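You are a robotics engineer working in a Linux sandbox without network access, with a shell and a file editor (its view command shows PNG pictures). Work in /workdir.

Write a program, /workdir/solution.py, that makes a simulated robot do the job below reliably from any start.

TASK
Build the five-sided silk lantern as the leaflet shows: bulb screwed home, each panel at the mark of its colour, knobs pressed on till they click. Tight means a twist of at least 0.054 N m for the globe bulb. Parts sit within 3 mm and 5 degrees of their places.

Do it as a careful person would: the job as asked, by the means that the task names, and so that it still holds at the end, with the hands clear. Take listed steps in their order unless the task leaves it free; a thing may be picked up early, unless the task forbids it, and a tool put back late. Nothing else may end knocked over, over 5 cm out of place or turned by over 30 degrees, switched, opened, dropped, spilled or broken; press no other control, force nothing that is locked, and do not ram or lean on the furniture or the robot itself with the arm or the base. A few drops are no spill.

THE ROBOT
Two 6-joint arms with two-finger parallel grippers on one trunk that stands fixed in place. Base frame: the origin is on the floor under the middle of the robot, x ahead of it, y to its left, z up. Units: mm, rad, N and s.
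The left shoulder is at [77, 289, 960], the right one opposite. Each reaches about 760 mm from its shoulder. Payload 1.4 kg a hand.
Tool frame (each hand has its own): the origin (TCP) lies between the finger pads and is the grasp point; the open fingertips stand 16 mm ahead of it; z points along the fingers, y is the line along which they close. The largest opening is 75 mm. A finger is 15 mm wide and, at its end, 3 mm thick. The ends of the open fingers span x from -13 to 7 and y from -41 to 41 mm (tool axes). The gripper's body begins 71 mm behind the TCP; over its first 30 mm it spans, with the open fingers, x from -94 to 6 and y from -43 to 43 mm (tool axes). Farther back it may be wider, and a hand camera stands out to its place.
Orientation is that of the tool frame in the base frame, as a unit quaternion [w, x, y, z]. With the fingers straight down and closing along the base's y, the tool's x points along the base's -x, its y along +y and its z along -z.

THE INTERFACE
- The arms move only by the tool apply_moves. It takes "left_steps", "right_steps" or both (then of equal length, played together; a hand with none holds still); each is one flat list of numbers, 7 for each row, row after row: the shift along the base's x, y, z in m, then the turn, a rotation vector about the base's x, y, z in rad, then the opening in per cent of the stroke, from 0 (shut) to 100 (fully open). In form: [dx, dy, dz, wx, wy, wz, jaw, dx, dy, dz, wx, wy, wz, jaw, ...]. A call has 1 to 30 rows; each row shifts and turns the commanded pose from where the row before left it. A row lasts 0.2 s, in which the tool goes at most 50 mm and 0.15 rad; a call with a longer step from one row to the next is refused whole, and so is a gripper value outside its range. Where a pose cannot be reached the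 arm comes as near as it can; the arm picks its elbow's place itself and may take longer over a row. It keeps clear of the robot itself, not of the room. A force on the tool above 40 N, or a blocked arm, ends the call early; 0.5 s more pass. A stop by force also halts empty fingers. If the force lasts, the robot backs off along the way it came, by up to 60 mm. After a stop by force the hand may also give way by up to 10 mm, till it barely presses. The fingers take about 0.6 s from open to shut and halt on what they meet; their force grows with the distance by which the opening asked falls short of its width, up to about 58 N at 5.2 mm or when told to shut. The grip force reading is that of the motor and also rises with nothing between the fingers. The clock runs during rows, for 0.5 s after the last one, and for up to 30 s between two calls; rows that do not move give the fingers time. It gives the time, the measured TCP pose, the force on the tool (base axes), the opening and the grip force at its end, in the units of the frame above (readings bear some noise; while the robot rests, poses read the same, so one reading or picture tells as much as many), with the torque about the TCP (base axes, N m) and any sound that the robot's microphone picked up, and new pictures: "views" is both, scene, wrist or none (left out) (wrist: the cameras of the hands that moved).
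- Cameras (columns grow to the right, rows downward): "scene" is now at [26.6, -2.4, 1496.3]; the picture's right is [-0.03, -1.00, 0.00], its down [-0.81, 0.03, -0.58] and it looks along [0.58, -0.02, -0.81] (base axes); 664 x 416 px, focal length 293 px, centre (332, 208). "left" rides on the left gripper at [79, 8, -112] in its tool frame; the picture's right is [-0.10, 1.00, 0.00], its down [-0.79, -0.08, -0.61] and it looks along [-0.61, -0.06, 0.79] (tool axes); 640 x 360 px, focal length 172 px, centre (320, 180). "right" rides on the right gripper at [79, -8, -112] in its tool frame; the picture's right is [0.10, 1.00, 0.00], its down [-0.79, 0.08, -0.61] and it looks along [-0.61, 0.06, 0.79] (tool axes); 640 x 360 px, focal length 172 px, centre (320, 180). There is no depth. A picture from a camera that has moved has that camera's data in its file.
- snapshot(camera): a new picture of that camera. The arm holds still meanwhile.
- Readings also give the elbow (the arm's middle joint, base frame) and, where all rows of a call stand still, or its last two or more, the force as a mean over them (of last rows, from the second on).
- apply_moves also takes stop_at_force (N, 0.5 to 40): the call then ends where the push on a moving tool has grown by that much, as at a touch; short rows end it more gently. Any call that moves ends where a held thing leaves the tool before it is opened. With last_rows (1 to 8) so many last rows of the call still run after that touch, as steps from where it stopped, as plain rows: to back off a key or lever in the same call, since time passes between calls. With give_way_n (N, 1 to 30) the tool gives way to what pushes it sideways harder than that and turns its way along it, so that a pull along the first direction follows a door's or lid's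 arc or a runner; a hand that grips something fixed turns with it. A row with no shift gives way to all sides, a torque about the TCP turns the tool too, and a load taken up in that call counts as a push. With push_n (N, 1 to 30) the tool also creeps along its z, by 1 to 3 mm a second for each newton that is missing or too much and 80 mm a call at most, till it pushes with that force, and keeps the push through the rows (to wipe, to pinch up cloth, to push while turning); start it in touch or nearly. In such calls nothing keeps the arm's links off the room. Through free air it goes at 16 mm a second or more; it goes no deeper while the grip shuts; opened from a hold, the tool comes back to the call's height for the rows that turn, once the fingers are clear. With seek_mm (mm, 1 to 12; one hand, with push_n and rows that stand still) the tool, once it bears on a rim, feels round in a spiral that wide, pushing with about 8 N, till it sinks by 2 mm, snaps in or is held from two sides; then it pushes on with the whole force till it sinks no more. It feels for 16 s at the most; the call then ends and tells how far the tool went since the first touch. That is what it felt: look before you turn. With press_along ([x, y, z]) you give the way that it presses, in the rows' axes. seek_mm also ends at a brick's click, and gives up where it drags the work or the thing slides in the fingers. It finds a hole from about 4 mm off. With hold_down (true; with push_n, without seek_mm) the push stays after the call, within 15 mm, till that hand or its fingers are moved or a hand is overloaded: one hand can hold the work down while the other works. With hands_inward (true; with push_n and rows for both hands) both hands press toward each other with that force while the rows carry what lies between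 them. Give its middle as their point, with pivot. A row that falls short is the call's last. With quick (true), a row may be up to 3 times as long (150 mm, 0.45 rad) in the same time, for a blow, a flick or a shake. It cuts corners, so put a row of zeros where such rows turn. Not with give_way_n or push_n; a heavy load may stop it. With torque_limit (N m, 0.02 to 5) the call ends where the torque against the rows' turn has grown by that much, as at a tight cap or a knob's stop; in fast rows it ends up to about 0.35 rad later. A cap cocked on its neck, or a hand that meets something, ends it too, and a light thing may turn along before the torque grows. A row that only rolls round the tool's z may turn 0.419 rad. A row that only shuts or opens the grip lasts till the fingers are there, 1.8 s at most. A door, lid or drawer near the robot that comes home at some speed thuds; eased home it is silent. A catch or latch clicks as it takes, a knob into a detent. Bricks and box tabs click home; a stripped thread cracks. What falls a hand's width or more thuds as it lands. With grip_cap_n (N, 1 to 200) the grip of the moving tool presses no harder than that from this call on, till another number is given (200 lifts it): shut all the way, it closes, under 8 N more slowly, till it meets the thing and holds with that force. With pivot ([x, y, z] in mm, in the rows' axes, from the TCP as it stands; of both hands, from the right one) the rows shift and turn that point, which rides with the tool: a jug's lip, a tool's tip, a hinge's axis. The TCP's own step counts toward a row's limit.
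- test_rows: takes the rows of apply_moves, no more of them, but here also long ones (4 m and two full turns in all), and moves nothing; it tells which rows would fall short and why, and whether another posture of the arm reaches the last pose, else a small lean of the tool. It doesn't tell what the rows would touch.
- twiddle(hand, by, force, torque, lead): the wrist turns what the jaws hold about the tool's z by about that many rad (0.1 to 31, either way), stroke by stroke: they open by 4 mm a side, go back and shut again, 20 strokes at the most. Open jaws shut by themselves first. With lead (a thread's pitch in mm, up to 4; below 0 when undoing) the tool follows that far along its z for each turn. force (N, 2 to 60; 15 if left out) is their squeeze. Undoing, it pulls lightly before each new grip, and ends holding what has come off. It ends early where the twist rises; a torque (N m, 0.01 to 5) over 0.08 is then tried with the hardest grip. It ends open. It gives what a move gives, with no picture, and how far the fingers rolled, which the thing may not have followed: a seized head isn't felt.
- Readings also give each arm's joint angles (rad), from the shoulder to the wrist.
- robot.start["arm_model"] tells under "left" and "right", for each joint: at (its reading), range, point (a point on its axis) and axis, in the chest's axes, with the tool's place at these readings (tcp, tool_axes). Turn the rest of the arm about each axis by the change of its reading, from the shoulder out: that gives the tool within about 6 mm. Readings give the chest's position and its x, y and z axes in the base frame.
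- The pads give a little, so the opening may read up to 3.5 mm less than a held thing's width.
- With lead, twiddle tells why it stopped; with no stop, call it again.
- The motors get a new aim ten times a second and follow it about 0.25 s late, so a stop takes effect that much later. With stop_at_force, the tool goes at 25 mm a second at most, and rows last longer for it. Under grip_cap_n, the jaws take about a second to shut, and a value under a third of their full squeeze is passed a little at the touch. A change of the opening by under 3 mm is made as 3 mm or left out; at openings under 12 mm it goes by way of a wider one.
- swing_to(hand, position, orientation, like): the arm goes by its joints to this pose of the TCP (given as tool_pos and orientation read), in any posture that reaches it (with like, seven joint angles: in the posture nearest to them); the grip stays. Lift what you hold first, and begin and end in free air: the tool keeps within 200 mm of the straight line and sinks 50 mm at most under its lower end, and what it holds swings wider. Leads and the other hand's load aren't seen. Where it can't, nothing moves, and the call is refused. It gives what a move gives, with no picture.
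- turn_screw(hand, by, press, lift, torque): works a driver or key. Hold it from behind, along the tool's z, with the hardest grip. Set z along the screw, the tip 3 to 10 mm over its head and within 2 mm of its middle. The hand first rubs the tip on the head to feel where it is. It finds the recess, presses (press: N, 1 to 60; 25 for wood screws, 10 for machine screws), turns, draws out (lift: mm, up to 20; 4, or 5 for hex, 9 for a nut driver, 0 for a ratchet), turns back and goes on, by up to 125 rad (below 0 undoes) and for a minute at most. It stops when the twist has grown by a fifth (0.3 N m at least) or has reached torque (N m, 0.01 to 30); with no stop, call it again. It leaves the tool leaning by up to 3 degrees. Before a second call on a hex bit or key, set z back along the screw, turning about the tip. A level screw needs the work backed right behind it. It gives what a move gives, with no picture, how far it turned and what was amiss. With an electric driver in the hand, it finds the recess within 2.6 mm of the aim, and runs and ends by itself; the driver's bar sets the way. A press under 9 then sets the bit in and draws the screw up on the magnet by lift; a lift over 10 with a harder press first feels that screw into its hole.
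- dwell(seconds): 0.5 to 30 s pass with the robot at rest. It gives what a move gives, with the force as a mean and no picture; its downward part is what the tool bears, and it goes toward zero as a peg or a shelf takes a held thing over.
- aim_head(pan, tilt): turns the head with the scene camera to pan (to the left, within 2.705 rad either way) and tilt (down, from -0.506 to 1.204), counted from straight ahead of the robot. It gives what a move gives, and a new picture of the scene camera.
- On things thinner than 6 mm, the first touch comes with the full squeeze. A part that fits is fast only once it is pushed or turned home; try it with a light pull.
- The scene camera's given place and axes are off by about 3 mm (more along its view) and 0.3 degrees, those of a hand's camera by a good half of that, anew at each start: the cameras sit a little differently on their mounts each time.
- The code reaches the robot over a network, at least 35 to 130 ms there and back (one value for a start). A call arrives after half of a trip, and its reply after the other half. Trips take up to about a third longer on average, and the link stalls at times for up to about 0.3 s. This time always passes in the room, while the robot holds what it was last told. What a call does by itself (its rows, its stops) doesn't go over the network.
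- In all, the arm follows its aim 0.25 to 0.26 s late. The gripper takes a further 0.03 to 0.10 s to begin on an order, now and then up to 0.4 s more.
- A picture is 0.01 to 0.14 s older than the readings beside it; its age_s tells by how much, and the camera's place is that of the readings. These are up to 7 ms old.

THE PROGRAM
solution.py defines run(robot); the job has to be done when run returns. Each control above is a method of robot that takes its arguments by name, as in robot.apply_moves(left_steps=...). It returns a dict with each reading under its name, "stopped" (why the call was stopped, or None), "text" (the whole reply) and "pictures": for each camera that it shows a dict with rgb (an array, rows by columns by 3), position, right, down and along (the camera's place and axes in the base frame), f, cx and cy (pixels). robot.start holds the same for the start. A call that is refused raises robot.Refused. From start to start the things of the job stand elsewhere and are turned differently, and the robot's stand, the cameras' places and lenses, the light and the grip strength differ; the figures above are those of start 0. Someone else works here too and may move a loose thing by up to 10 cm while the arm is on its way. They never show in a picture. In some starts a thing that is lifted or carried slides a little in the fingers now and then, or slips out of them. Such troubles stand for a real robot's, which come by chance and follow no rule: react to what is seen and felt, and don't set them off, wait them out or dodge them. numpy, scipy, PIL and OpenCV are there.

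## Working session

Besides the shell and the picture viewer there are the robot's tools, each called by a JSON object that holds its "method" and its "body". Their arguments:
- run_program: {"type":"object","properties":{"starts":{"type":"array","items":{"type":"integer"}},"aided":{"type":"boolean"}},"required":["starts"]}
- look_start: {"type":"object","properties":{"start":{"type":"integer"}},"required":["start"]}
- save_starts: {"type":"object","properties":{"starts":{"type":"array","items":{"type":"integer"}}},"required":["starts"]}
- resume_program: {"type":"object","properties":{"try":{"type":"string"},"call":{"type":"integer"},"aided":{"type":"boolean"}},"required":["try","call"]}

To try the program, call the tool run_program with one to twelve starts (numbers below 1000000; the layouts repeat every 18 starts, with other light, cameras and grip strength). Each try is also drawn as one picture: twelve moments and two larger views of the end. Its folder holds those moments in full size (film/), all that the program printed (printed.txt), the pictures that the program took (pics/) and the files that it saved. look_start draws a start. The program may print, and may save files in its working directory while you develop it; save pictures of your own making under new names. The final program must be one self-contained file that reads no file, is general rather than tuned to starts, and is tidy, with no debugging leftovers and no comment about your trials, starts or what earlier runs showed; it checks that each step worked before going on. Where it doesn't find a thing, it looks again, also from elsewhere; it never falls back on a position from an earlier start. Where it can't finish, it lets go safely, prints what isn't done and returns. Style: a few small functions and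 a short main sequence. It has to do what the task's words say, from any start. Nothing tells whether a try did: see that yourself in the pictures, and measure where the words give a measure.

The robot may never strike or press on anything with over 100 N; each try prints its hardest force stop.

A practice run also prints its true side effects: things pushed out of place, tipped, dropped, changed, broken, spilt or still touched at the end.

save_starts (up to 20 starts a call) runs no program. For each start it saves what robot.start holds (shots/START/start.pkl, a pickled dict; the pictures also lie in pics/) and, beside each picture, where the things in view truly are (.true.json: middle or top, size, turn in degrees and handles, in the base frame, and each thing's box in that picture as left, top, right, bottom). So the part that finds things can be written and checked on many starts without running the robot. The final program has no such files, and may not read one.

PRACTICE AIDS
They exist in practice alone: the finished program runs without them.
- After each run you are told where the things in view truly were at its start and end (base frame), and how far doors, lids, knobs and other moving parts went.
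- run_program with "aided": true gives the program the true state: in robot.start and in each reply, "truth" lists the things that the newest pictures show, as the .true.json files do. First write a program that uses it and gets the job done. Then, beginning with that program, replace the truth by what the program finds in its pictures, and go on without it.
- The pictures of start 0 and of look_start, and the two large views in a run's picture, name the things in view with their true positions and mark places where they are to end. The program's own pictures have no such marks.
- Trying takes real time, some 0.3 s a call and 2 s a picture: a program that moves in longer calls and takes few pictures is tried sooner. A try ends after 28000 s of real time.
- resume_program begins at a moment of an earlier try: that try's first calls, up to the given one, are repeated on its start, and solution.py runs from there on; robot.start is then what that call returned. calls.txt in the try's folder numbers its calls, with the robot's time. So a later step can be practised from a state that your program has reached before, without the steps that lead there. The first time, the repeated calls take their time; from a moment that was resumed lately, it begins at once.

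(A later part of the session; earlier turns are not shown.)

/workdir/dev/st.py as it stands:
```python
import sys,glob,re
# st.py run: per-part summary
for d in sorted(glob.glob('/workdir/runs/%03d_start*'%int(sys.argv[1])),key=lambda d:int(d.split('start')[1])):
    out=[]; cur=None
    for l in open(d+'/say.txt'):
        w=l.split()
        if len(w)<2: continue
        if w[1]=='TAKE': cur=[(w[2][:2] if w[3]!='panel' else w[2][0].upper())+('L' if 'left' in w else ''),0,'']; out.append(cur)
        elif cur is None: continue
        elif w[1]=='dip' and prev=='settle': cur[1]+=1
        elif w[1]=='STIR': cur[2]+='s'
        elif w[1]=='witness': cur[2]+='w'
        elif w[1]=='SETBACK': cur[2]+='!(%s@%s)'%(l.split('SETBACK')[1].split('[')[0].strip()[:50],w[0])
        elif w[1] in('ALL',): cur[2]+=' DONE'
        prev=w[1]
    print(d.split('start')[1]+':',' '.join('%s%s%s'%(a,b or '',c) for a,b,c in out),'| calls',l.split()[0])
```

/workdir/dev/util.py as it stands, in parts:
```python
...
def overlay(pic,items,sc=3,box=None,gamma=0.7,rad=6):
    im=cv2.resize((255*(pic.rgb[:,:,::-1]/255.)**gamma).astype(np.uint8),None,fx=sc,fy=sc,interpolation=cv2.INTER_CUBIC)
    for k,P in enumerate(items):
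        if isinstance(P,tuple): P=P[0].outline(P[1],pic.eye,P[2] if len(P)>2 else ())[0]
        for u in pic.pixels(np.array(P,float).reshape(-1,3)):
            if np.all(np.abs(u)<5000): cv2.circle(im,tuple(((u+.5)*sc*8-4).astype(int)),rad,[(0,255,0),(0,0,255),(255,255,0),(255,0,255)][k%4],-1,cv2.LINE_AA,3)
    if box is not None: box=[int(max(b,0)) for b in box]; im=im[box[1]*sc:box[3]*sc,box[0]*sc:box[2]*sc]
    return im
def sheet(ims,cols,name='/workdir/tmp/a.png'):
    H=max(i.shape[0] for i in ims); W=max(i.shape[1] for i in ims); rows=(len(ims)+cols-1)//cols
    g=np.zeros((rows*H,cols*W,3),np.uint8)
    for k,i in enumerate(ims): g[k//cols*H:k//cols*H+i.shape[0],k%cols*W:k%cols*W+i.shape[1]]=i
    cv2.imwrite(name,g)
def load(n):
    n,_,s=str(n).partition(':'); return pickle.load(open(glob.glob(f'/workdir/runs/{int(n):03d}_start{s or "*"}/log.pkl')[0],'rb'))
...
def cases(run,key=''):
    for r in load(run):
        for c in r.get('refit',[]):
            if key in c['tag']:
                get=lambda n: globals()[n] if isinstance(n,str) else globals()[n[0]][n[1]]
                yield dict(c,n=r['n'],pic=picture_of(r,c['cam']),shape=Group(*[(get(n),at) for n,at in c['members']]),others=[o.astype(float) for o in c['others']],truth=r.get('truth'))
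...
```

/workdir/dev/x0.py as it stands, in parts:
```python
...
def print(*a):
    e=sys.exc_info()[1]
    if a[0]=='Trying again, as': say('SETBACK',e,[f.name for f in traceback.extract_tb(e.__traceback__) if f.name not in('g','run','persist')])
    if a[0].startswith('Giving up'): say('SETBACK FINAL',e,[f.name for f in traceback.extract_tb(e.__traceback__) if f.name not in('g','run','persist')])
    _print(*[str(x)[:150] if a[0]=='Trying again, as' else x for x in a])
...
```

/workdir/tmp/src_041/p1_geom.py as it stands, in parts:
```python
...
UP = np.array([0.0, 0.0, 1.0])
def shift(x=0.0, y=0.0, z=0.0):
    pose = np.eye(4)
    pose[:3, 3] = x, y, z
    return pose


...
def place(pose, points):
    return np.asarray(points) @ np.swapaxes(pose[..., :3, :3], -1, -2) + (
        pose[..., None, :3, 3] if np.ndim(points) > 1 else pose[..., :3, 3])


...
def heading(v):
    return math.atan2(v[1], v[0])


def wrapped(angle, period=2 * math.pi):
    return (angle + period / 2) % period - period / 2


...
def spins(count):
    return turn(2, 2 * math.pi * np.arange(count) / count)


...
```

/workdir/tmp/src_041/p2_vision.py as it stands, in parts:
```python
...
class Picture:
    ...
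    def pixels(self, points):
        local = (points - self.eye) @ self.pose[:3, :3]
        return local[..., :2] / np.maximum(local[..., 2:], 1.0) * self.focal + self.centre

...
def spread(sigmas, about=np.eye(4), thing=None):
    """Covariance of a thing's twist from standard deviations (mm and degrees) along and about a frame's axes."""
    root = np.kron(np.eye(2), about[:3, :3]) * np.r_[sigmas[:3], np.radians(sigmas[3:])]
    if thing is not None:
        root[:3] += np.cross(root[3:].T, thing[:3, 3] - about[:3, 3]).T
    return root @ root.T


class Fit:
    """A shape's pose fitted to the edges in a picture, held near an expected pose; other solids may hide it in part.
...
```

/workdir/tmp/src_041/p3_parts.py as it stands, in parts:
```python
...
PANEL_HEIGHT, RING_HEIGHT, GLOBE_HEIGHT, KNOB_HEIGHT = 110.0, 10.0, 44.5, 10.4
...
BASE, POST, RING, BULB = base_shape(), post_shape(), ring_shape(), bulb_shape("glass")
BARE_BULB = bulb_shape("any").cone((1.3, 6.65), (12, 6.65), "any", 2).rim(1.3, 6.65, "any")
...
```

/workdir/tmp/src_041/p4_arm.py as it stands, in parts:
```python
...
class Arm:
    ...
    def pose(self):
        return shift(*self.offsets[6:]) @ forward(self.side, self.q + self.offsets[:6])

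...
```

{"method": "run_program", "body": {"starts": [4,5,8,12,1,11], "aided": true}}

```text
start 4: the program ran to its end; ended at 202 s after 97 calls; force stops 0; side effects: none; picture: runs/042_start4/film.png
truly, at the start (base frame, mm): lantern base middle [488.0, 45.0, 770.0], turned -84.0 degrees; grooved post middle [559.0, -179.0, 816.0], turned -177.0 degrees; blue silk panel middle [408.0, -182.0, 801.0], turned 27.0 degrees; grooved post middle [561.0, -224.0, 816.0], turned -177.0 degrees; red silk panel middle [443.0, -250.0, 801.0], turned 27.0 degrees; grooved post middle [563.0, -269.0, 816.0], turned -177.0 degrees; yellow silk panel middle [394.0, -154.0, 801.0], turned 27.0 degrees; grooved post middle [565.0, -314.0, 816.0], turned -177.0 degrees; green silk panel middle [427.0, -218.0, 801.0], turned 27.0 degrees; grooved post middle [567.0, -359.0, 816.0], turned -177.0 degrees; purple silk panel middle [458.0, -278.0, 801.0], turned 27.0 degrees; five-sided crown ring middle [523.0, 287.0, 745.0], turned 94.0 degrees; globe bulb middle [499.0, 422.0, 756.0], turned -120.0 degrees; brass ball knob middle [323.0, 63.0, 750.0], turned -137.0 degrees; brass ball knob middle [334.0, 126.0, 750.0], turned 153.0 degrees; brass ball knob middle [299.0, 185.0, 750.0], turned -99.0 degrees
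truly, at the end (base frame, mm): lantern base middle [432.0, 10.0, 770.0], turned -57.0 degrees; grooved post middle [559.0, -179.0, 816.0], turned -177.0 degrees; blue silk panel middle [408.0, -182.0, 801.0], turned 27.0 degrees; grooved post middle [561.0, -224.0, 816.0], turned -177.0 degrees; red silk panel middle [443.0, -250.0, 801.0], turned 27.0 degrees; grooved post middle [563.0, -269.0, 816.0], turned -177.0 degrees; yellow silk panel middle [394.0, -154.0, 801.0], turned 27.0 degrees; grooved post middle [565.0, -314.0, 816.0], turned -177.0 degrees; green silk panel middle [427.0, -218.0, 801.0], turned 27.0 degrees; grooved post middle [567.0, -359.0, 816.0], turned -177.0 degrees; purple silk panel middle [458.0, -278.0, 801.0], turned 27.0 degrees; five-sided crown ring middle [523.0, 287.0, 745.0], turned 94.0 degrees; globe bulb middle [511.0, 99.0, 757.0], turned 102.0 degrees; brass ball knob middle [323.0, 63.0, 750.0], turned -137.0 degrees; brass ball knob middle [334.0, 126.0, 750.0], turned 153.0 degrees; brass ball knob middle [299.0, 185.0, 750.0], turned -99.0 degrees
Trying again, as the bulb has turned in the fingers
Trying again, as no grasp takes the bulb to its place
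Trying again, as no grasp takes the bulb to its place
Trying again, as no grasp takes the bulb to its place
Trying again, as no grasp takes the bulb to its place
Trying again, as no grasp takes the bulb to its place
Trying again, as no grasp takes the bulb to its place
Giving up, as no grasp takes the bulb to its place. Not done: screwing in the bulb, setting the posts, setting the panels, setting the ring, pressing on the knobs.

start 5: the program ran to its end; ended at 1256 s after 783 calls; force stops 0; side effects: none; picture: runs/042_start5/film.png
truly, at the start (base frame, mm): lantern base middle [383.0, -102.0, 770.0], turned 89.0 degrees; grooved post middle [487.0, -286.0, 816.0], turned -172.0 degrees; blue silk panel middle [325.0, -359.0, 801.0], turned 5.0 degrees; grooved post middle [493.0, -331.0, 816.0], turned -172.0 degrees; red silk panel middle [331.0, -435.0, 801.0], turned 5.0 degrees; grooved post middle [500.0, -375.0, 816.0], turned -172.0 degrees; yellow silk panel middle [322.0, -328.0, 801.0], turned 5.0 degrees; grooved post middle [506.0, -420.0, 816.0], turned -172.0 degrees; green silk panel middle [328.0, -400.0, 801.0], turned 5.0 degrees; grooved post middle [512.0, -465.0, 816.0], turned -172.0 degrees; purple silk panel middle [334.0, -467.0, 801.0], turned 5.0 degrees; five-sided crown ring middle [459.0, 109.0, 745.0], turned -90.0 degrees; globe bulb middle [456.0, 291.0, 756.0], turned -93.0 degrees; brass ball knob middle [271.0, 33.0, 750.0], turned -7.0 degrees; brass ball knob middle [341.0, 55.0, 750.0], turned 126.0 degrees; brass ball knob middle [344.0, 112.0, 750.0], turned -35.0 degrees
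truly, at the end (base frame, mm): lantern base middle [353.0, -115.0, 770.0], turned 95.0 degrees; grooved post middle [417.0, -67.0, 832.0], turned 42.0 degrees; blue silk panel middle [319.0, -153.0, 829.0], turned -49.0 degrees; grooved post middle [425.0, -151.0, 832.0], turned -31.0 degrees; red silk panel middle [386.0, -168.0, 829.0], turned 23.0 degrees; grooved post middle [335.0, -48.0, 832.0], turned 114.0 degrees; yellow silk panel middle [421.0, -109.0, 829.0], turned 95.0 degrees; grooved post middle [347.0, -185.0, 832.0], turned -103.0 degrees; green silk panel middle [376.0, -58.0, 829.0], turned -13.0 degrees; grooved post middle [292.0, -121.0, 832.0], turned -175.0 degrees; purple silk panel middle [313.0, -85.0, 829.0], turned 59.0 degrees; five-sided crown ring middle [371.0, -118.0, 890.0], turned -121.0 degrees; globe bulb middle [363.0, -114.0, 818.0], turned 44.0 degrees; brass ball knob middle [417.0, -67.0, 905.0], turned -43.0 degrees; brass ball knob middle [425.0, -151.0, 905.0], turned 108.0 degrees; brass ball knob middle [292.0, -121.0, 905.0], turned -68.0 degrees
Trying again, as the bulb is not where it was
566   [apply_moves] stopped in row 11 (left hand): the held thing left the tool; the commanded pose is now the measured one heard: thud stopped in row 11 (left hand): the held thing left the tool; the
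Trying again, as the left arm was stopped: stopped in row 11 (left hand): the held thing left the tool; the commanded pose is now the measured one
Trying again, as the knob is not where it was
624   [apply_moves]  heard: snap
662   [apply_moves]  heard: snap
704   [apply_moves]  heard: snap
742   [apply_moves]  heard: snap
779   [apply_moves]  heard: snap
The lantern is built.

start 8: the program ran to its end; ended at 1164 s after 724 calls; force stops 0; side effects: none; picture: runs/042_start8/film.png
truly, at the start (base frame, mm): lantern base middle [394.0, -98.0, 770.0], turned -91.0 degrees; grooved post middle [445.0, -245.0, 816.0], turned 176.0 degrees; blue silk panel middle [311.0, -389.0, 801.0], turned 2.0 degrees; grooved post middle [442.0, -290.0, 816.0], turned 176.0 degrees; red silk panel middle [313.0, -466.0, 801.0], turned 2.0 degrees; grooved post middle [439.0, -335.0, 816.0], turned 176.0 degrees; yellow silk panel middle [310.0, -358.0, 801.0], turned 2.0 degrees; grooved post middle [436.0, -380.0, 816.0], turned 176.0 degrees; green silk panel middle [312.0, -430.0, 801.0], turned 2.0 degrees; grooved post middle [433.0, -425.0, 816.0], turned 176.0 degrees; purple silk panel middle [314.0, -497.0, 801.0], turned 2.0 degrees; five-sided crown ring middle [397.0, 122.0, 745.0], turned -92.0 degrees; globe bulb middle [288.0, 293.0, 757.0], turned -65.0 degrees; brass ball knob middle [253.0, -88.0, 750.0], turned 9.0 degrees; brass ball knob middle [251.0, -25.0, 750.0], turned -175.0 degrees; brass ball knob middle [242.0, 73.0, 750.0], turned -83.0 degrees
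truly, at the end (base frame, mm): lantern base middle [395.0, -97.0, 770.0], turned -72.0 degrees; grooved post middle [454.0, -78.0, 832.0], turned 18.0 degrees; blue silk panel middle [418.0, -53.0, 829.0], turned -35.0 degrees; grooved post middle [384.0, -29.0, 832.0], turned 91.0 degrees; red silk panel middle [350.0, -54.0, 829.0], turned 36.0 degrees; grooved post middle [428.0, -158.0, 832.0], turned -54.0 degrees; yellow silk panel middle [330.0, -119.0, 829.0], turned 109.0 degrees; grooved post middle [316.0, -79.0, 832.0], turned 162.0 degrees; green silk panel middle [385.0, -159.0, 829.0], turned 0.0 degrees; grooved post middle [343.0, -159.0, 832.0], turned -126.0 degrees; purple silk panel middle [441.0, -118.0, 829.0], turned 73.0 degrees; five-sided crown ring middle [394.0, -98.0, 890.0], turned -72.0 degrees; globe bulb middle [385.0, -100.0, 818.0], turned 16.0 degrees; brass ball knob middle [454.0, -77.0, 905.0], turned -159.0 degrees; brass ball knob middle [384.0, -29.0, 905.0], turned 164.0 degrees; brass ball knob middle [428.0, -158.0, 905.0], turned 136.0 degrees
567   [apply_moves]  heard: snap
602   [apply_moves]  heard: snap
639   [apply_moves]  heard: snap
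686   [apply_moves]  heard: snap
720   [apply_moves]  heard: snap
The lantern is built.

start 12: the program ran to its end; ended at 1209 s after 729 calls; force stops 0; side effects: none; picture: runs/042_start12/film.png
truly, at the start (base frame, mm): lantern base middle [347.0, 73.0, 770.0], turned 2.0 degrees; grooved post middle [425.0, -71.0, 816.0], turned -172.0 degrees; blue silk panel middle [296.0, -148.0, 801.0], turned 14.0 degrees; grooved post middle [432.0, -116.0, 816.0], turned -172.0 degrees; red silk panel middle [315.0, -222.0, 801.0], turned 14.0 degrees; grooved post middle [438.0, -160.0, 816.0], turned -172.0 degrees; yellow silk panel middle [289.0, -118.0, 801.0], turned 14.0 degrees; grooved post middle [445.0, -205.0, 816.0], turned -172.0 degrees; green silk panel middle [306.0, -187.0, 801.0], turned 14.0 degrees; grooved post middle [451.0, -250.0, 816.0], turned -172.0 degrees; purple silk panel middle [323.0, -253.0, 801.0], turned 14.0 degrees; five-sided crown ring middle [391.0, 306.0, 745.0], turned -179.0 degrees; globe bulb middle [450.0, 468.0, 756.0], turned -29.0 degrees; brass ball knob middle [203.0, 133.0, 750.0], turned 167.0 degrees; brass ball knob middle [241.0, 238.0, 750.0], turned -89.0 degrees; brass ball knob middle [193.0, 228.0, 750.0], turned -155.0 degrees
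truly, at the end (base frame, mm): lantern base middle [310.0, 32.0, 770.0], turned -27.0 degrees; grooved post middle [338.0, 87.0, 832.0], turned 62.0 degrees; blue silk panel middle [297.0, 81.0, 829.0], turned 9.0 degrees; grooved post middle [377.0, 12.0, 832.0], turned -9.0 degrees; red silk panel middle [248.0, 32.0, 829.0], turned 81.0 degrees; grooved post middle [255.0, 74.0, 832.0], turned 135.0 degrees; yellow silk panel middle [279.0, -29.0, 829.0], turned -27.0 degrees; grooved post middle [316.0, -48.0, 832.0], turned -81.0 degrees; green silk panel middle [346.0, -18.0, 829.0], turned 45.0 degrees; grooved post middle [241.0, -10.0, 832.0], turned -153.0 degrees; purple silk panel middle [358.0, 50.0, 829.0], turned 117.0 degrees; five-sided crown ring middle [297.0, 19.0, 890.0], turned 117.0 degrees; globe bulb middle [305.0, 23.0, 818.0], turned 85.0 degrees; brass ball knob middle [376.0, 12.0, 905.0], turned -10.0 degrees; brass ball knob middle [241.0, -10.0, 905.0], turned 49.0 degrees; brass ball knob middle [316.0, -48.0, 905.0], turned 42.0 degrees
554   [apply_moves]  heard: snap
594   [apply_moves]  heard: snap
635   [apply_moves]  heard: snap
683   [apply_moves]  heard: snap
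725   [apply_moves]  heard: snap
The lantern is built.

start 1: the program ran to its end; ended at 202 s after 110 calls; force stops 0; side effects: none; picture: runs/042_start1/film.png
truly, at the start (base frame, mm): lantern base middle [378.0, -112.0, 770.0], turned 84.0 degrees; grooved post middle [456.0, -280.0, 816.0], turned 172.0 degrees; blue silk panel middle [306.0, -347.0, 801.0], turned 12.0 degrees; grooved post middle [449.0, -324.0, 816.0], turned 172.0 degrees; red silk panel middle [322.0, -422.0, 801.0], turned 12.0 degrees; grooved post middle [442.0, -369.0, 816.0], turned 172.0 degrees; yellow silk panel middle [299.0, -316.0, 801.0], turned 12.0 degrees; grooved post middle [436.0, -413.0, 816.0], turned 172.0 degrees; green silk panel middle [314.0, -387.0, 801.0], turned 12.0 degrees; grooved post middle [429.0, -458.0, 816.0], turned 172.0 degrees; purple silk panel middle [329.0, -453.0, 801.0], turned 12.0 degrees; five-sided crown ring middle [386.0, 137.0, 745.0], turned -102.0 degrees; globe bulb middle [391.0, 316.0, 756.0], turned 115.0 degrees; brass ball knob middle [189.0, -122.0, 750.0], turned -76.0 degrees; brass ball knob middle [241.0, 152.0, 750.0], turned -52.0 degrees; brass ball knob middle [236.0, 61.0, 750.0], turned -118.0 degrees
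truly, at the end (base frame, mm): lantern base middle [392.0, -137.0, 770.0], turned 87.0 degrees; grooved post middle [456.0, -280.0, 816.0], turned 172.0 degrees; blue silk panel middle [306.0, -347.0, 801.0], turned 12.0 degrees; grooved post middle [449.0, -324.0, 816.0], turned 172.0 degrees; red silk panel middle [322.0, -422.0, 801.0], turned 12.0 degrees; grooved post middle [442.0, -369.0, 816.0], turned 172.0 degrees; yellow silk panel middle [299.0, -316.0, 801.0], turned 12.0 degrees; grooved post middle [436.0, -413.0, 816.0], turned 172.0 degrees; green silk panel middle [314.0, -387.0, 801.0], turned 12.0 degrees; grooved post middle [429.0, -458.0, 816.0], turned 172.0 degrees; purple silk panel middle [329.0, -453.0, 801.0], turned 12.0 degrees; five-sided crown ring middle [386.0, 137.0, 745.0], turned -102.0 degrees; globe bulb middle [417.0, 304.0, 756.0], turned -176.0 degrees; brass ball knob middle [189.0, -122.0, 750.0], turned -76.0 degrees; brass ball knob middle [241.0, 152.0, 750.0], turned -52.0 degrees; brass ball knob middle [236.0, 61.0, 750.0], turned -118.0 degrees
Trying again, as the fingers missed the bulb
Trying again, as the fingers missed the bulb
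58   [apply_moves]  left hand out of reach, approached as far as the arm can: row 1 (row 1: the arm can't take that pose from this posture; short by 0.0 mm and 0.052 rad)
Trying again, as the left arm was stopped: out of reach
Trying again, as the fingers missed the bulb
Trying again, as the fingers missed the bulb
Trying again, as the fingers missed the bulb
Trying again, as the fingers missed the bulb
Giving up, as the fingers missed the bulb. Not done: screwing in the bulb, setting the posts, setting the panels, setting the ring, pressing on the knobs.

start 11: the program ran to its end; ended at 1214 s after 782 calls; force stops 0; side effects: none; picture: runs/042_start11/film.png
truly, at the start (base frame, mm): lantern base middle [490.0, -120.0, 770.0], turned -90.0 degrees; grooved post middle [549.0, -274.0, 816.0], turned 176.0 degrees; blue silk panel middle [339.0, -306.0, 801.0], turned 7.0 degrees; grooved post middle [546.0, -319.0, 816.0], turned 176.0 degrees; red silk panel middle [348.0, -382.0, 801.0], turned 7.0 degrees; grooved post middle [542.0, -364.0, 816.0], turned 176.0 degrees; yellow silk panel middle [335.0, -275.0, 801.0], turned 7.0 degrees; grooved post middle [539.0, -408.0, 816.0], turned 176.0 degrees; green silk panel middle [344.0, -347.0, 801.0], turned 7.0 degrees; grooved post middle [535.0, -453.0, 816.0], turned 176.0 degrees; purple silk panel middle [352.0, -414.0, 801.0], turned 7.0 degrees; five-sided crown ring middle [502.0, 89.0, 745.0], turned 178.0 degrees; globe bulb middle [537.0, 308.0, 756.0], turned 112.0 degrees; brass ball knob middle [367.0, 10.0, 750.0], turned 1.0 degrees; brass ball knob middle [327.0, -55.0, 750.0], turned -90.0 degrees; brass ball knob middle [347.0, 77.0, 750.0], turned 73.0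 degrees
truly, at the end (base frame, mm): lantern base middle [403.0, -144.0, 770.0], turned -74.0 degrees; grooved post middle [463.0, -127.0, 832.0], turned 16.0 degrees; blue silk panel middle [430.0, -101.0, 829.0], turned -38.0 degrees; grooved post middle [396.0, -75.0, 832.0], turned 88.0 degrees; red silk panel middle [361.0, -98.0, 829.0], turned 34.0 degrees; grooved post middle [433.0, -207.0, 832.0], turned -56.0 degrees; yellow silk panel middle [337.0, -164.0, 829.0], turned 106.0 degrees; grooved post middle [325.0, -123.0, 832.0], turned 160.0 degrees; green silk panel middle [390.0, -205.0, 829.0], turned -2.0 degrees; grooved post middle [349.0, -204.0, 832.0], turned -128.0 degrees; purple silk panel middle [448.0, -167.0, 829.0], turned 69.0 degrees; five-sided crown ring middle [388.0, -154.0, 890.0], turned 142.0 degrees; globe bulb middle [393.0, -147.0, 818.0], turned 164.0 degrees; brass ball knob middle [396.0, -75.0, 905.0], turned 15.0 degrees; brass ball knob middle [463.0, -127.0, 905.0], turned -74.0 degrees; brass ball knob middle [433.0, -207.0, 905.0], turned 45.0 degrees
Trying again, as the fingers missed the ring
569   [apply_moves]  heard: snap
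611   [apply_moves]  heard: snap
650   [apply_moves]  heard: snap
734   [apply_moves]  heard: snap
778   [apply_moves]  heard: snap
The lantern is built.
```

```bash
cd /workdir/dev; python st.py 42; awk '$1>=12' ../runs/042_start4/say.txt | cut -c1-170 | head -90
```

```text
1: buL!(the fingers missed the bulb@44) buL!(the fingers missed the bulb@57)!(the left arm was stopped: out of reach@58) buL!(the fingers missed the bulb@69) buL!(the fingers missed the bulb@77) buL!(the fingers missed the bulb@89) buL!(the fingers missed the bulb@99) buL!(FINAL the fingers missed the bulb@107) | calls 110
4: buL1w!(the bulb has turned in the fingers@76)!(no grasp takes the bulb to its place@78)!(no grasp takes the bulb to its place@78)!(no grasp takes the bulb to its place@78)!(no grasp takes the bulb to its place@78)!(no grasp takes the bulb to its place@78)!(no grasp takes the bulb to its place@78)!(FINAL no grasp takes the bulb to its place@78)sss | calls 97
5: buL buL!(the bulb is not where it was@56) buL1w po1 po1 po1 po2 po1 Y1 B1 G1 R1 P1 riL2 knL!(the left arm was stopped: stopped in row 11 (left @566) knL!(the knob is not where it was@572) kn2 kn1 kn1 kn1 kn1 DONE | calls 783
8: buL5w po1 po1 po1 po1 po1 Y1 B1 G1 R1 P2 ri1 kn1 kn1 kn1 kn2 kn1 DONE | calls 724
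11: buL1w po1 po1 po1 po1 po1 Y1 B1 G2 R1 P1 ri!(the fingers missed the ring@481) riL2 knL1 kn1 kn1 kn3 knL1 DONE | calls 782
12: buL1w po1 po1 po1 po1 po1 Y1 B1 G3w R1 P1 riL1 knL1 knL1 knL1 knL1 knL1 DONE | calls 729
14     l see base 214/0.73 [2.4 0.6 3.1 -0.7 -0.2 -0.1] 
18     l see base 215/0.72 [-0.8 -2.6 0.1 -0.2 -0.1 -0.1] 
23     l see base 272/0.83 [1.7 -4.5 0.3 0.8 -0.1 -18.1] 
25     l see base 278/0.84 [0.8 0.6 -0.1 1.0 -0.1 -2.6] 
27     l see base 281/0.85 [0.1 -0.1 -0.5 1.0 0.0 -0.8] 
29     l see base 281/0.85 [-0.5 -0.5 -0.2 0.8 0.0 -0.0] 
31     l see base 279/0.84 [-0.6 -0.7 -0.3 0.9 0.0 0.2] 
35     l see base 273/0.81 [6.4 3.7 1.1 0.2 -0.9 0.3] 
35     l see base 273/0.81 [-0.1 -0.1 0.5 0.9 -0.6 -0.0] 
35    truth base [10.1 -0.0 30.0] y-90 t0;
36 CHECKPOINT s2
36 TAKE bulb left cost 1.6 lean 30 80 [509.8 394.9 745.6]
38     l see bulb 46/0.87 [-7.6 -12.6 -5.6 -0.3 0.8 -7.9] 
41     l see bulb 42/0.79 [1.2 -0.5 0.8 0.1 -0.1 0.3] 
47   gripped 40.4 [-1.1 0.0 2.4 -0.0 -0.3 0.0] F [-1.9 -0.6 0.9]
49     l held bulb 30/0.60 [-0.1 0.6 0.2 -0.2 -0.1 0.1] 
51   witness at [28.0 -210.4 118.9] lean 29
52     l see base 159/0.79 [-1.1 -2.3 0.6 -0.5 0.6 -0.3] 
52     l held bulb 22/0.46 [-1.4 1.1 0.1 -0.3 -1.0 0.6] 
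53     r see base 305/0.75 [-2.8 2.3 -1.1 -0.4 0.4 0.2] 
53     r held bulb 54/0.87 [-67.7 37.1 -23.8 102.5 -55.7 22.0] 
58    glide [-0.4 -3.4 10.7 -1.2 0.5 0.1] F [-0.5 -1.2 0.4] o 40.4
59     l see base 175/0.69 [0.3 0.0 0.6 -0.0 0.1 0.0] 
59     l held bulb 24/0.48 [-0.2 -0.2 0.1 -0.0 -0.3 0.2] 
60     r see base 255/0.71 [2.2 -0.1 1.5 0.2 -0.2 -0.4] 
60     r held bulb 46/0.75 [-55.4 25.9 -10.8 104.3 -55.3 19.9] 
67    settle [-0.1 0.5 12.8 1.3 0.4 0.1] F [-0.5 -0.9 1.3] o 40.3
68    dip [-0.9 -1.2 7.6 0.6 0.7 0.1] F [-0.2 -0.1 0.3] o 40.3
71    dip [-0.8 0.5 2.6 0.9 0.7 0.4] F [0.8 0.2 3.7] o 40.2
72    glide [1.6 -0.6 2.7 0.4 -1.0 -1.0] F [-1.7 -2.0 5.7] o 40.3
73    bear [1.7 -0.9 2.2 0.2 -1.0 -1.1] F [-2.2 -1.9 5.7] o 40.3
74    bear [2.2 -1.1 2.8 0.2 -1.1 -1.4] F [-3.0 -2.9 2.9] o 40.3
75     l see base 76/0.63 [-0.7 -0.1 0.2 0.0 0.1 0.0] 
75     l held bulb 19/0.41 [-0.0 0.2 0.0 -0.0 -0.0 -0.1] 
76     r see base 254/0.73 [0.1 0.2 -0.0 -0.0 -0.1 -0.1] 
76     r held bulb 28/0.67 [-45.6 25.6 -10.4 104.9 -53.5 12.1] 
76 SETBACK the bulb has turned in the fingers ['set_bulb', 'build_in', 'steady', 'take_aim']
78    glide [-4.1 3.2 12.1 1.7 6.6 4.0] F [0.3 0.3 -1.8] o 40.0
78 SETBACK no grasp takes the bulb to its place ['set_bulb', 'build_in', 'bring', 'next_move']
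78 SETBACK no grasp takes the bulb to its place ['set_bulb', 'build_in', 'bring', 'next_move']
78 SETBACK no grasp takes the bulb to its place ['set_bulb', 'build_in', 'bring', 'next_move']
78 SETBACK no grasp takes the bulb to its place ['set_bulb', 'build_in', 'bring', 'next_move']
78 SETBACK no grasp takes the bulb to its place ['set_bulb', 'build_in', 'bring', 'next_move']
78 SETBACK no grasp takes the bulb to its place ['set_bulb', 'build_in', 'bring', 'next_move']
78 SETBACK FINAL no grasp takes the bulb to its place ['set_bulb', 'build_in', 'bring', 'next_move']
79     l held bulb 17/0.34 [-0.5 -0.3 -0.0 0.1 -0.2 0.8] BAD
79     l held bulb 19/0.41 [-0.4 0.7 0.9 -0.3 -1.5 0.8] 
82     l held bulb 17/0.37 [0.2 -0.1 -0.0 0.0 0.0 0.0] BAD
85    settle [0.7 -1.5 81.2 -1.0 0.2 -0.4] F [1.7 -0.8 -1.3] o 40.0
86    glide [-0.2 -1.7 49.3 -0.5 0.3 -0.1] F [0.8 0.1 1.0] o 40.0
87    glide [-0.5 -1.9 15.6 -0.7 0.3 0.2] F [-2.0 -2.1 0.8] o 40.0
88    glide [3.5 4.3 10.5 2.7 -1.4 -0.7] F [-1.4 -1.4 3.9] o 40.0
89    glide [3.5 4.9 10.0 3.2 -1.5 -0.7] F [-1.2 -1.1 4.9] o 40.0
90    STIR [2.2 2.3 9.4 2.7 -1.8 -1.3] F [-0.8 -0.2 7.0] o 40.0
91    glide [2.4 3.3 9.6 3.0 -1.9 -1.2] F [-1.1 -0.0 5.4] o 40.0
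92    STIR [0.9 2.1 9.1 2.3 -2.1 -1.0] F [-0.2 -0.2 6.5] o 40.0
93    glide [1.7 4.3 10.1 2.5 -1.6 -1.2] F [-2.7 -1.5 3.2] o 40.0
94    STIR [2.0 2.5 9.7 0.3 -1.4 -1.2] F [-0.3 0.3 3.9] o 40.0
97 CHECKPOINT s3
97 STOOD DOWN
```

```bash
cd /workdir/dev; awk '$1>=12' ../runs/042_start1/say.txt | cut -c1-150 | head -70; python - <<'E'
from util import *
for r in load('42:1'):
    if r.get('kw',{}).get('grip_cap_n')==25: print(r['n'],r['left_opening'],r['left_grip_force'],r['left_wrist_force'])
    if r.get('truth') and r['n']>25: print(r['n'],[(t['centre'],t['yaw'],t.get('tilt')) for t in r['truth'] if 'globe' in t['name']],end=' ')
E
```

```text
13     r see base 268/0.91 [-0.0 2.9 1.2 0.2 0.1 0.2] 
15     r see base 258/0.89 [-1.1 0.8 0.2 0.0 0.1 -0.0] 
20     r see base 290/0.92 [1.8 -0.7 0.5 -0.2 -0.2 -4.3] 
22     r see base 295/0.92 [0.2 -0.4 0.3 -0.3 -0.3 -1.1] 
24     r see base 291/0.91 [0.1 -0.2 -0.5 -0.4 -0.3 -0.2] 
26     r see base 301/0.94 [0.1 -0.6 -0.1 -0.4 -0.4 -0.1] 
28     r see base 300/0.93 [-0.5 -0.1 -0.5 -0.4 -0.3 0.4] 
32     r see base 315/0.95 [-2.9 2.8 0.2 0.5 0.3 0.2] 
32     r see base 315/0.95 [-0.0 -0.0 -0.2 0.0 -0.0 0.0] 
32    truth base [10.1 -0.0 30.0] y-90 t0;
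33 CHECKPOINT s2
33 TAKE bulb left cost 0.6 lean 30 40 [433.6 330.7 745.5]
36     l see bulb 28/0.82 [-7.1 -0.4 0.6 0.0 0.0 -2.0] 
40     l see bulb 30/0.86 [0.1 0.0 0.7 -0.0 -0.1 -0.1] 
44 SETBACK the fingers missed the bulb ['set_bulb', 'build_in', 'bring', 'take']
46 TAKE bulb left cost 0.8 lean 33 40 [430.7 330.1 745.5]
48     l see bulb 28/0.80 [1.3 -2.9 0.1 -0.1 -0.2 1.1] 
51     l see bulb 28/0.82 [-0.5 0.0 0.1 -0.0 -0.0 -0.4] 
57 SETBACK the fingers missed the bulb ['set_bulb', 'build_in', 'bring', 'take']
58   [apply_moves]  left hand out of reach, approached as far as the arm can: row 1 (row 1: the arm can't take that pose from this posture; short by 0
58 SETBACK the left arm was stopped: out of reach ['back_off', 'grip', 'play']
62 TAKE bulb left cost 1.2 lean 33 40 [430.5 329.4 745.5]
64     l see bulb 31/0.76 [6.3 1.1 4.2 -0.0 -0.8 1.5] 
66     l see bulb 27/0.77 [0.8 1.1 -0.7 0.0 0.0 -0.1] 
69 SETBACK the fingers missed the bulb ['set_bulb', 'build_in', 'bring', 'take']
71 TAKE bulb left cost 1.3 lean 46 30 [432.5 330.8 745.5]
73     l see bulb 21/0.70 [2.5 -9.1 -3.8 -0.6 0.0 0.2] 
75     l see bulb 21/0.70 [-0.5 -1.0 0.3 -0.0 -0.0 0.3] 
77 SETBACK the fingers missed the bulb ['set_bulb', 'build_in', 'bring', 'take']
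79 TAKE bulb left cost 1.6 lean 31 40 [429.8 328.2 745.4]
81     l see bulb 42/0.79 [-2.6 1.1 0.5 -0.0 -0.3 9.2] 
85     l see bulb 30/0.86 [-0.8 -1.5 -0.7 0.0 0.0 0.6] 
89 SETBACK the fingers missed the bulb ['set_bulb', 'build_in', 'bring', 'take']
91 TAKE bulb left cost 1.7 lean 33 40 [428.1 328.5 745.4]
93     l see bulb 27/0.66 [6.2 -2.5 2.9 -0.2 -0.8 1.0] 
95     l see bulb 25/0.71 [-0.4 0.4 -0.1 0.0 0.0 -0.8] 
99 SETBACK the fingers missed the bulb ['set_bulb', 'build_in', 'bring', 'take']
101 TAKE bulb left cost 1.8 lean 17 60 [428.7 328.3 745.4]
103     l see bulb 36/0.62 [0.4 0.2 -0.4 -0.2 0.2 1.5] 
105     l see bulb 29/0.51 [-0.5 -0.8 -0.2 0.0 0.1 0.0] 
107 SETBACK FINAL the fingers missed the bulb ['set_bulb', 'build_in', 'bring', 'take']
110 CHECKPOINT s3
110 STOOD DOWN
26 [([391.0, 316.0, 756.0], 115.0, 70)] 27 [([391.0, 316.0, 756.0], 115.0, 70)] 28 [([391.0, 316.0, 756.0], 115.0, 70)] 29 [([391.0, 316.0, 756.0], 115.0, 70)] 30 [([391.0, 316.0, 756.0], 115.0, 70)] 31 [([391.0, 316.0, 756.0], 115.0, 70)] 32 [([391.0, 316.0, 756.0], 115.0, 70)] 33 [([391.0, 316.0, 756.0], 115.0, 70)] 34 [([391.0, 316.0, 756.0], 115.0, 70)] 35 [([391.0, 316.0, 756.0], 115.0, 70)] 36 [([391.0, 316.0, 756.0], 115.0, 70)] 37 [([391.0, 316.0, 756.0], 115.0, 70)] 38 [([391.0, 316.0, 756.0], 115.0, 70)] 39 [([391.0, 316.0, 756.0], 115.0, 70)] 40 [([391.0, 316.0, 756.0], 115.0, 70)] 41 [([391.0, 316.0, 756.0], 115.0, 70)] 42 [([391.0, 316.0, 756.0], 115.0, 70)] 43 [([391.0, 316.0, 756.0], 115.0, 70)] 44 42.2 26.4 [-0.8, 0.0, -0.3]
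44 [([392.0, 314.0, 756.0], 112.0, 70)] 45 [([392.0, 314.0, 756.0], 115.0, 70)] 46 [([392.0, 314.0, 756.0], 115.0, 70)] 47 [([392.0, 314.0, 756.0], 115.0, 70)] 48 [([392.0, 314.0, 756.0], 115.0, 70)] 49 [([392.0, 314.0, 756.0], 115.0, 70)] 50 [([392.0, 314.0, 756.0], 115.0, 70)] 51 [([392.0, 314.0, 756.0], 115.0, 70)] 52 [([403.0, 318.0, 756.0], 114.0, 70)] 53 [([403.0, 318.0, 756.0], 114.0, 70)] 54 [([403.0, 318.0, 756.0], 114.0, 70)] 55 [([403.0, 319.0, 756.0], 114.0, 70)] 56 [([403.0, 319.0, 756.0], 114.0, 70)] 57 51.4 21.0 [-1.9, 0.2, 5.7]
57 [([404.0, 319.0, 756.0], 114.0, 70)] 58 [([404.0, 319.0, 756.0], 113.0, 70)] 59 [([404.0, 319.0, 756.0], 113.0, 70)] 60 [([404.0, 319.0, 756.0], 113.0, 70)] 61 [([404.0, 319.0, 756.0], 113.0, 70)] 62 [([404.0, 319.0, 756.0], 113.0, 70)] 63 [([404.0, 319.0, 756.0], 113.0, 70)] 64 [([404.0, 319.0, 756.0], 113.0, 70)] 65 [([404.0, 319.0, 756.0], 113.0, 70)] 66 [([404.0, 319.0, 756.0], 113.0, 70)] 67 [([407.0, 320.0, 756.0], 102.0, 70)] 68 [([409.0, 320.0, 756.0], 100.0, 69)] 69 49.8 21.1 [-0.9, 0.8, 2.5]
69 [([412.0, 320.0, 757.0], 101.0, 68)] 70 [([401.0, 306.0, 757.0], -162.0, 69)] 71 [([401.0, 306.0, 757.0], -162.0, 69)] 72 [([401.0, 306.0, 757.0], -162.0, 69)] 73 [([401.0, 306.0, 757.0], -162.0, 69)] 74 [([401.0, 306.0, 757.0], -162.0, 69)] 75 [([401.0, 306.0, 757.0], -162.0, 69)] 76 [([408.0, 307.0, 756.0], -170.0, 70)] 77 49.8 20.9 [-0.5, 0.2, 1.6]
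77 [([411.0, 307.0, 756.0], -175.0, 69)] 78 [([411.0, 307.0, 756.0], -174.0, 70)] 79 [([411.0, 307.0, 756.0], -174.0, 70)] 80 [([411.0, 307.0, 756.0], -174.0, 70)] 81 [([411.0, 307.0, 756.0], -174.0, 70)] 82 [([411.0, 307.0, 756.0], -174.0, 70)] 83 [([411.0, 307.0, 756.0], -174.0, 70)] 84 [([411.0, 307.0, 756.0], -174.0, 70)] 85 [([411.0, 307.0, 756.0], -174.0, 70)] 86 [([413.0, 305.0, 756.0], -175.0, 70)] 87 [([414.0, 305.0, 756.0], -176.0, 70)] 88 [([414.0, 305.0, 756.0], -177.0, 70)] 89 49.8 26.6 [0.7, 0.2, 0.5]
89 [([416.0, 304.0, 756.0], -177.0, 70)] 90 [([416.0, 304.0, 756.0], -177.0, 70)] 91 [([416.0, 304.0, 756.0], -177.0, 70)] 92 [([416.0, 304.0, 756.0], -177.0, 70)] 93 [([416.0, 304.0, 756.0], -177.0, 70)] 94 [([416.0, 304.0, 756.0], -177.0, 70)] 95 [([416.0, 304.0, 756.0], -177.0, 70)] 96 [([416.0, 304.0, 756.0], -177.0, 70)] 97 [([416.0, 304.0, 756.0], -177.0, 70)] 98 [([416.0, 304.0, 756.0], -177.0, 70)] 99 44.5 25.9 [-0.6, -0.2, 4.1]
99 [([417.0, 305.0, 756.0], -177.0, 69)] 100 [([417.0, 305.0, 756.0], -177.0, 70)] 101 [([417.0, 305.0, 756.0], -177.0, 70)] 102 [([417.0, 305.0, 756.0], -177.0, 70)] 103 [([417.0, 305.0, 756.0], -177.0, 70)] 104 [([417.0, 305.0, 756.0], -177.0, 70)] 105 [([417.0, 305.0, 756.0], -177.0, 70)] 106 [([417.0, 305.0, 756.0], -177.0, 70)] 107 47.5 21.2 [-0.2, -1.3, 6.7]
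107 [([418.0, 304.0, 756.0], -177.0, 69)] 108 [([417.0, 304.0, 756.0], -176.0, 70)] 109 [([417.0, 304.0, 756.0], -176.0, 70)] 110 [([417.0, 304.0, 756.0], -176.0, 70)] 
```

```bash
cd /workdir/dev; export OMP_NUM_THREADS=1; cat ov.py; python ov.py 42:1 3 2 215,90,425,250 40 48 51 66 75 85 95 105 103
```

```text
from util import *
# ov.py run[:start] cols scale box|- call[n|e]...   n: no overlay, e: expected too
Lg=load(sys.argv[1]); box=None if sys.argv[4]=='-' else [int(x) for x in sys.argv[4].split(',')]; sc=int(sys.argv[3]); ims=[]
for c in sys.argv[5:]:
    r=[r for r in Lg if r.get('n',0)<=int(c.rstrip('ne')) and r['pictures']][-1]; rgb=cv2.imdecode(list(r['pictures'].values())[0]['rgb'],1)
    im=cv2.resize((255*(rgb[:,:,::-1]/255.)**.75).astype(np.uint8),None,fx=sc,fy=sc,interpolation=cv2.INTER_CUBIC)
    for k,(n,px,ex) in enumerate(r.get('fits',[]) if 'n' not in c else []):
        for P,col in ([(ex,(255,255,255))] if 'e' in c else [])+[(px,[(0,255,0),(0,0,255),(255,255,0),(255,0,255)][k%4])]:
            for u in P:
                if np.all(np.abs(u)<5000): cv2.circle(im,tuple(((u+.5)*sc*8-4).astype(int)),6,col,-1,cv2.LINE_AA,3)
    if box: im=im[box[1]*sc:box[3]*sc,box[0]*sc:box[2]*sc].copy()
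    cv2.putText(im,str(r['n']),(5,15),0,.5,(0,255,255)); ims.append(im)
sheet(ims,int(sys.argv[2]))
```

View /workdir/tmp/a.png

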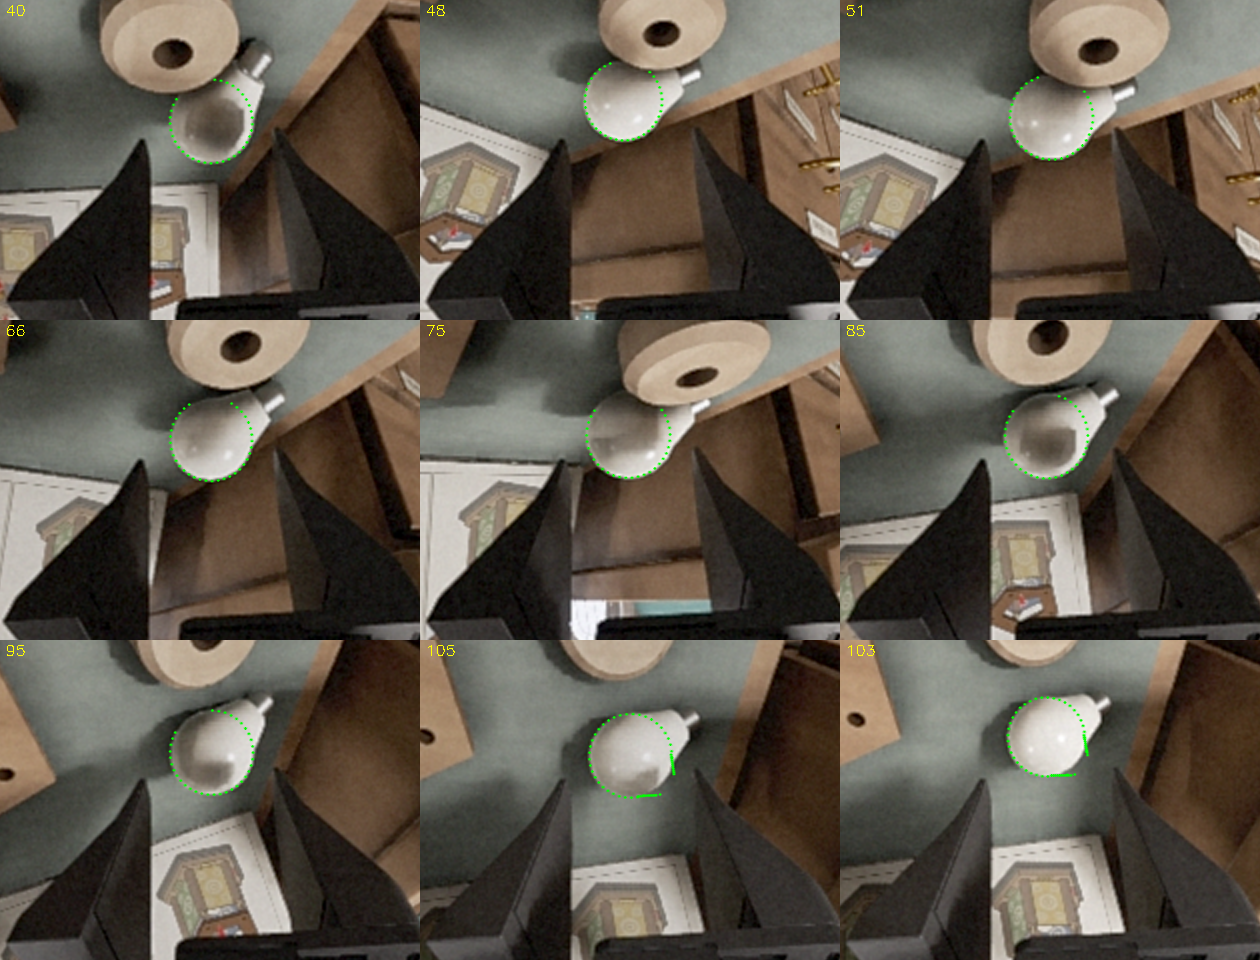

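```bash
cd /workdir/dev; export OMP_NUM_THREADS=1; python - <<'E'
from util import *
for r in load('42:4'):
    if r.get('truth') and r['n'] in(49,53,60,67,68,71,72,74,76,78): print(r['n'],[(t['centre'],t['yaw'],t.get('tilt')) for t in r['truth'] if 'globe' in t['name']],end=' ')
print()
ims=[]
for run in ['42:1','42:4','42:5','42:8','42:11','42:12','40:0','40:2','40:6','40:7','40:9','40:10']:
    cs=[c for c in cases(run,'see bulb') if c['E'][2,2]<0.9]
    for c in cs[::2][:4]:
        pic=c['pic']; globe=place(c['pose'],GLOBE_HEIGHT*UP); res=[]
        for shape in (BULB,BARE_BULB):
            starts=shift(*globe)@spins(18)@shift(*-globe)@c['pose']
            fits=[Fit(pic,c['others'],shape,s,spread((1,1,1,.1,.1,10),shift(*globe),s),reaches=(4,3,2,1.5)) for s in starts]
            sc=np.array([f.count*f.share for f in fits]); b=fits[sc.argmax()]; dy=np.array([abs(wrapped(heading(f.pose[:3,2])-heading(b.pose[:3,2]))) for f in fits])
            res.append('%4.0f %.0f/%.0f'%(math.degrees(wrapped(heading(b.pose[:3,2])-heading(c['pose'][:3,2]))),sc.max(),sc[dy>.5].max()))
        print(run,c['n'],*res,sep='   ')
        m=pic.pixels(globe); im=overlay(pic,[(BARE_BULB,b.pose,c['others'])],2,(m[0]-50,m[1]-50,m[0]+50,m[1]+50),rad=5).copy(); cv2.putText(im,run+' %d'%c['n'],(3,12),0,.4,(0,255,255)); ims.append(im)
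sheet(ims,6)
E
```

```text
49 [([500.0, 422.0, 804.0], -120.0, 70)] 53 [([423.0, 11.0, 851.0], 109.0, 1)] 60 [([421.0, 4.0, 832.0], 107.0, 2)] 67 [([424.0, 5.0, 834.0], 107.0, 1)] 68 [([422.0, 5.0, 829.0], 107.0, 1)] 71 [([424.0, 5.0, 824.0], 108.0, 0)] 72 [([424.0, 5.0, 824.0], 108.0, 0)] 74 [([424.0, 5.0, 824.0], 107.0, 0)] 76 [([424.0, 5.0, 824.0], 107.0, 0)] 78 [([426.0, 4.0, 834.0], 107.0, 1)] 
42:1   36    -38 38/32    120 41/37
42:1   48    -18 36/34    123 43/38
42:1   64    -27 35/29    122 41/36
42:1   73    -23 25/24    101 32/26
42:4   38     -0 40/38      0 57/37
42:5   37    179 39/31    179 37/36
42:5   56      4 5/4      4 5/3
42:5   66     -0 34/17      0 28/14
42:8   29      4 42/24      1 38/32
42:11   39     -0 43/20     -0 50/21
42:12   36     -0 60/60      1 58/57
40:0   36      1 40/28     -1 50/25
40:2   37    -36 32/29    -35 42/33
40:6   27     -0 43/23      0 58/21
40:7   36    -45 59/58     19 57/52
40:9   31      0 36/21     -1 49/23
40:10   33    -26 59/50     33 50/45
```

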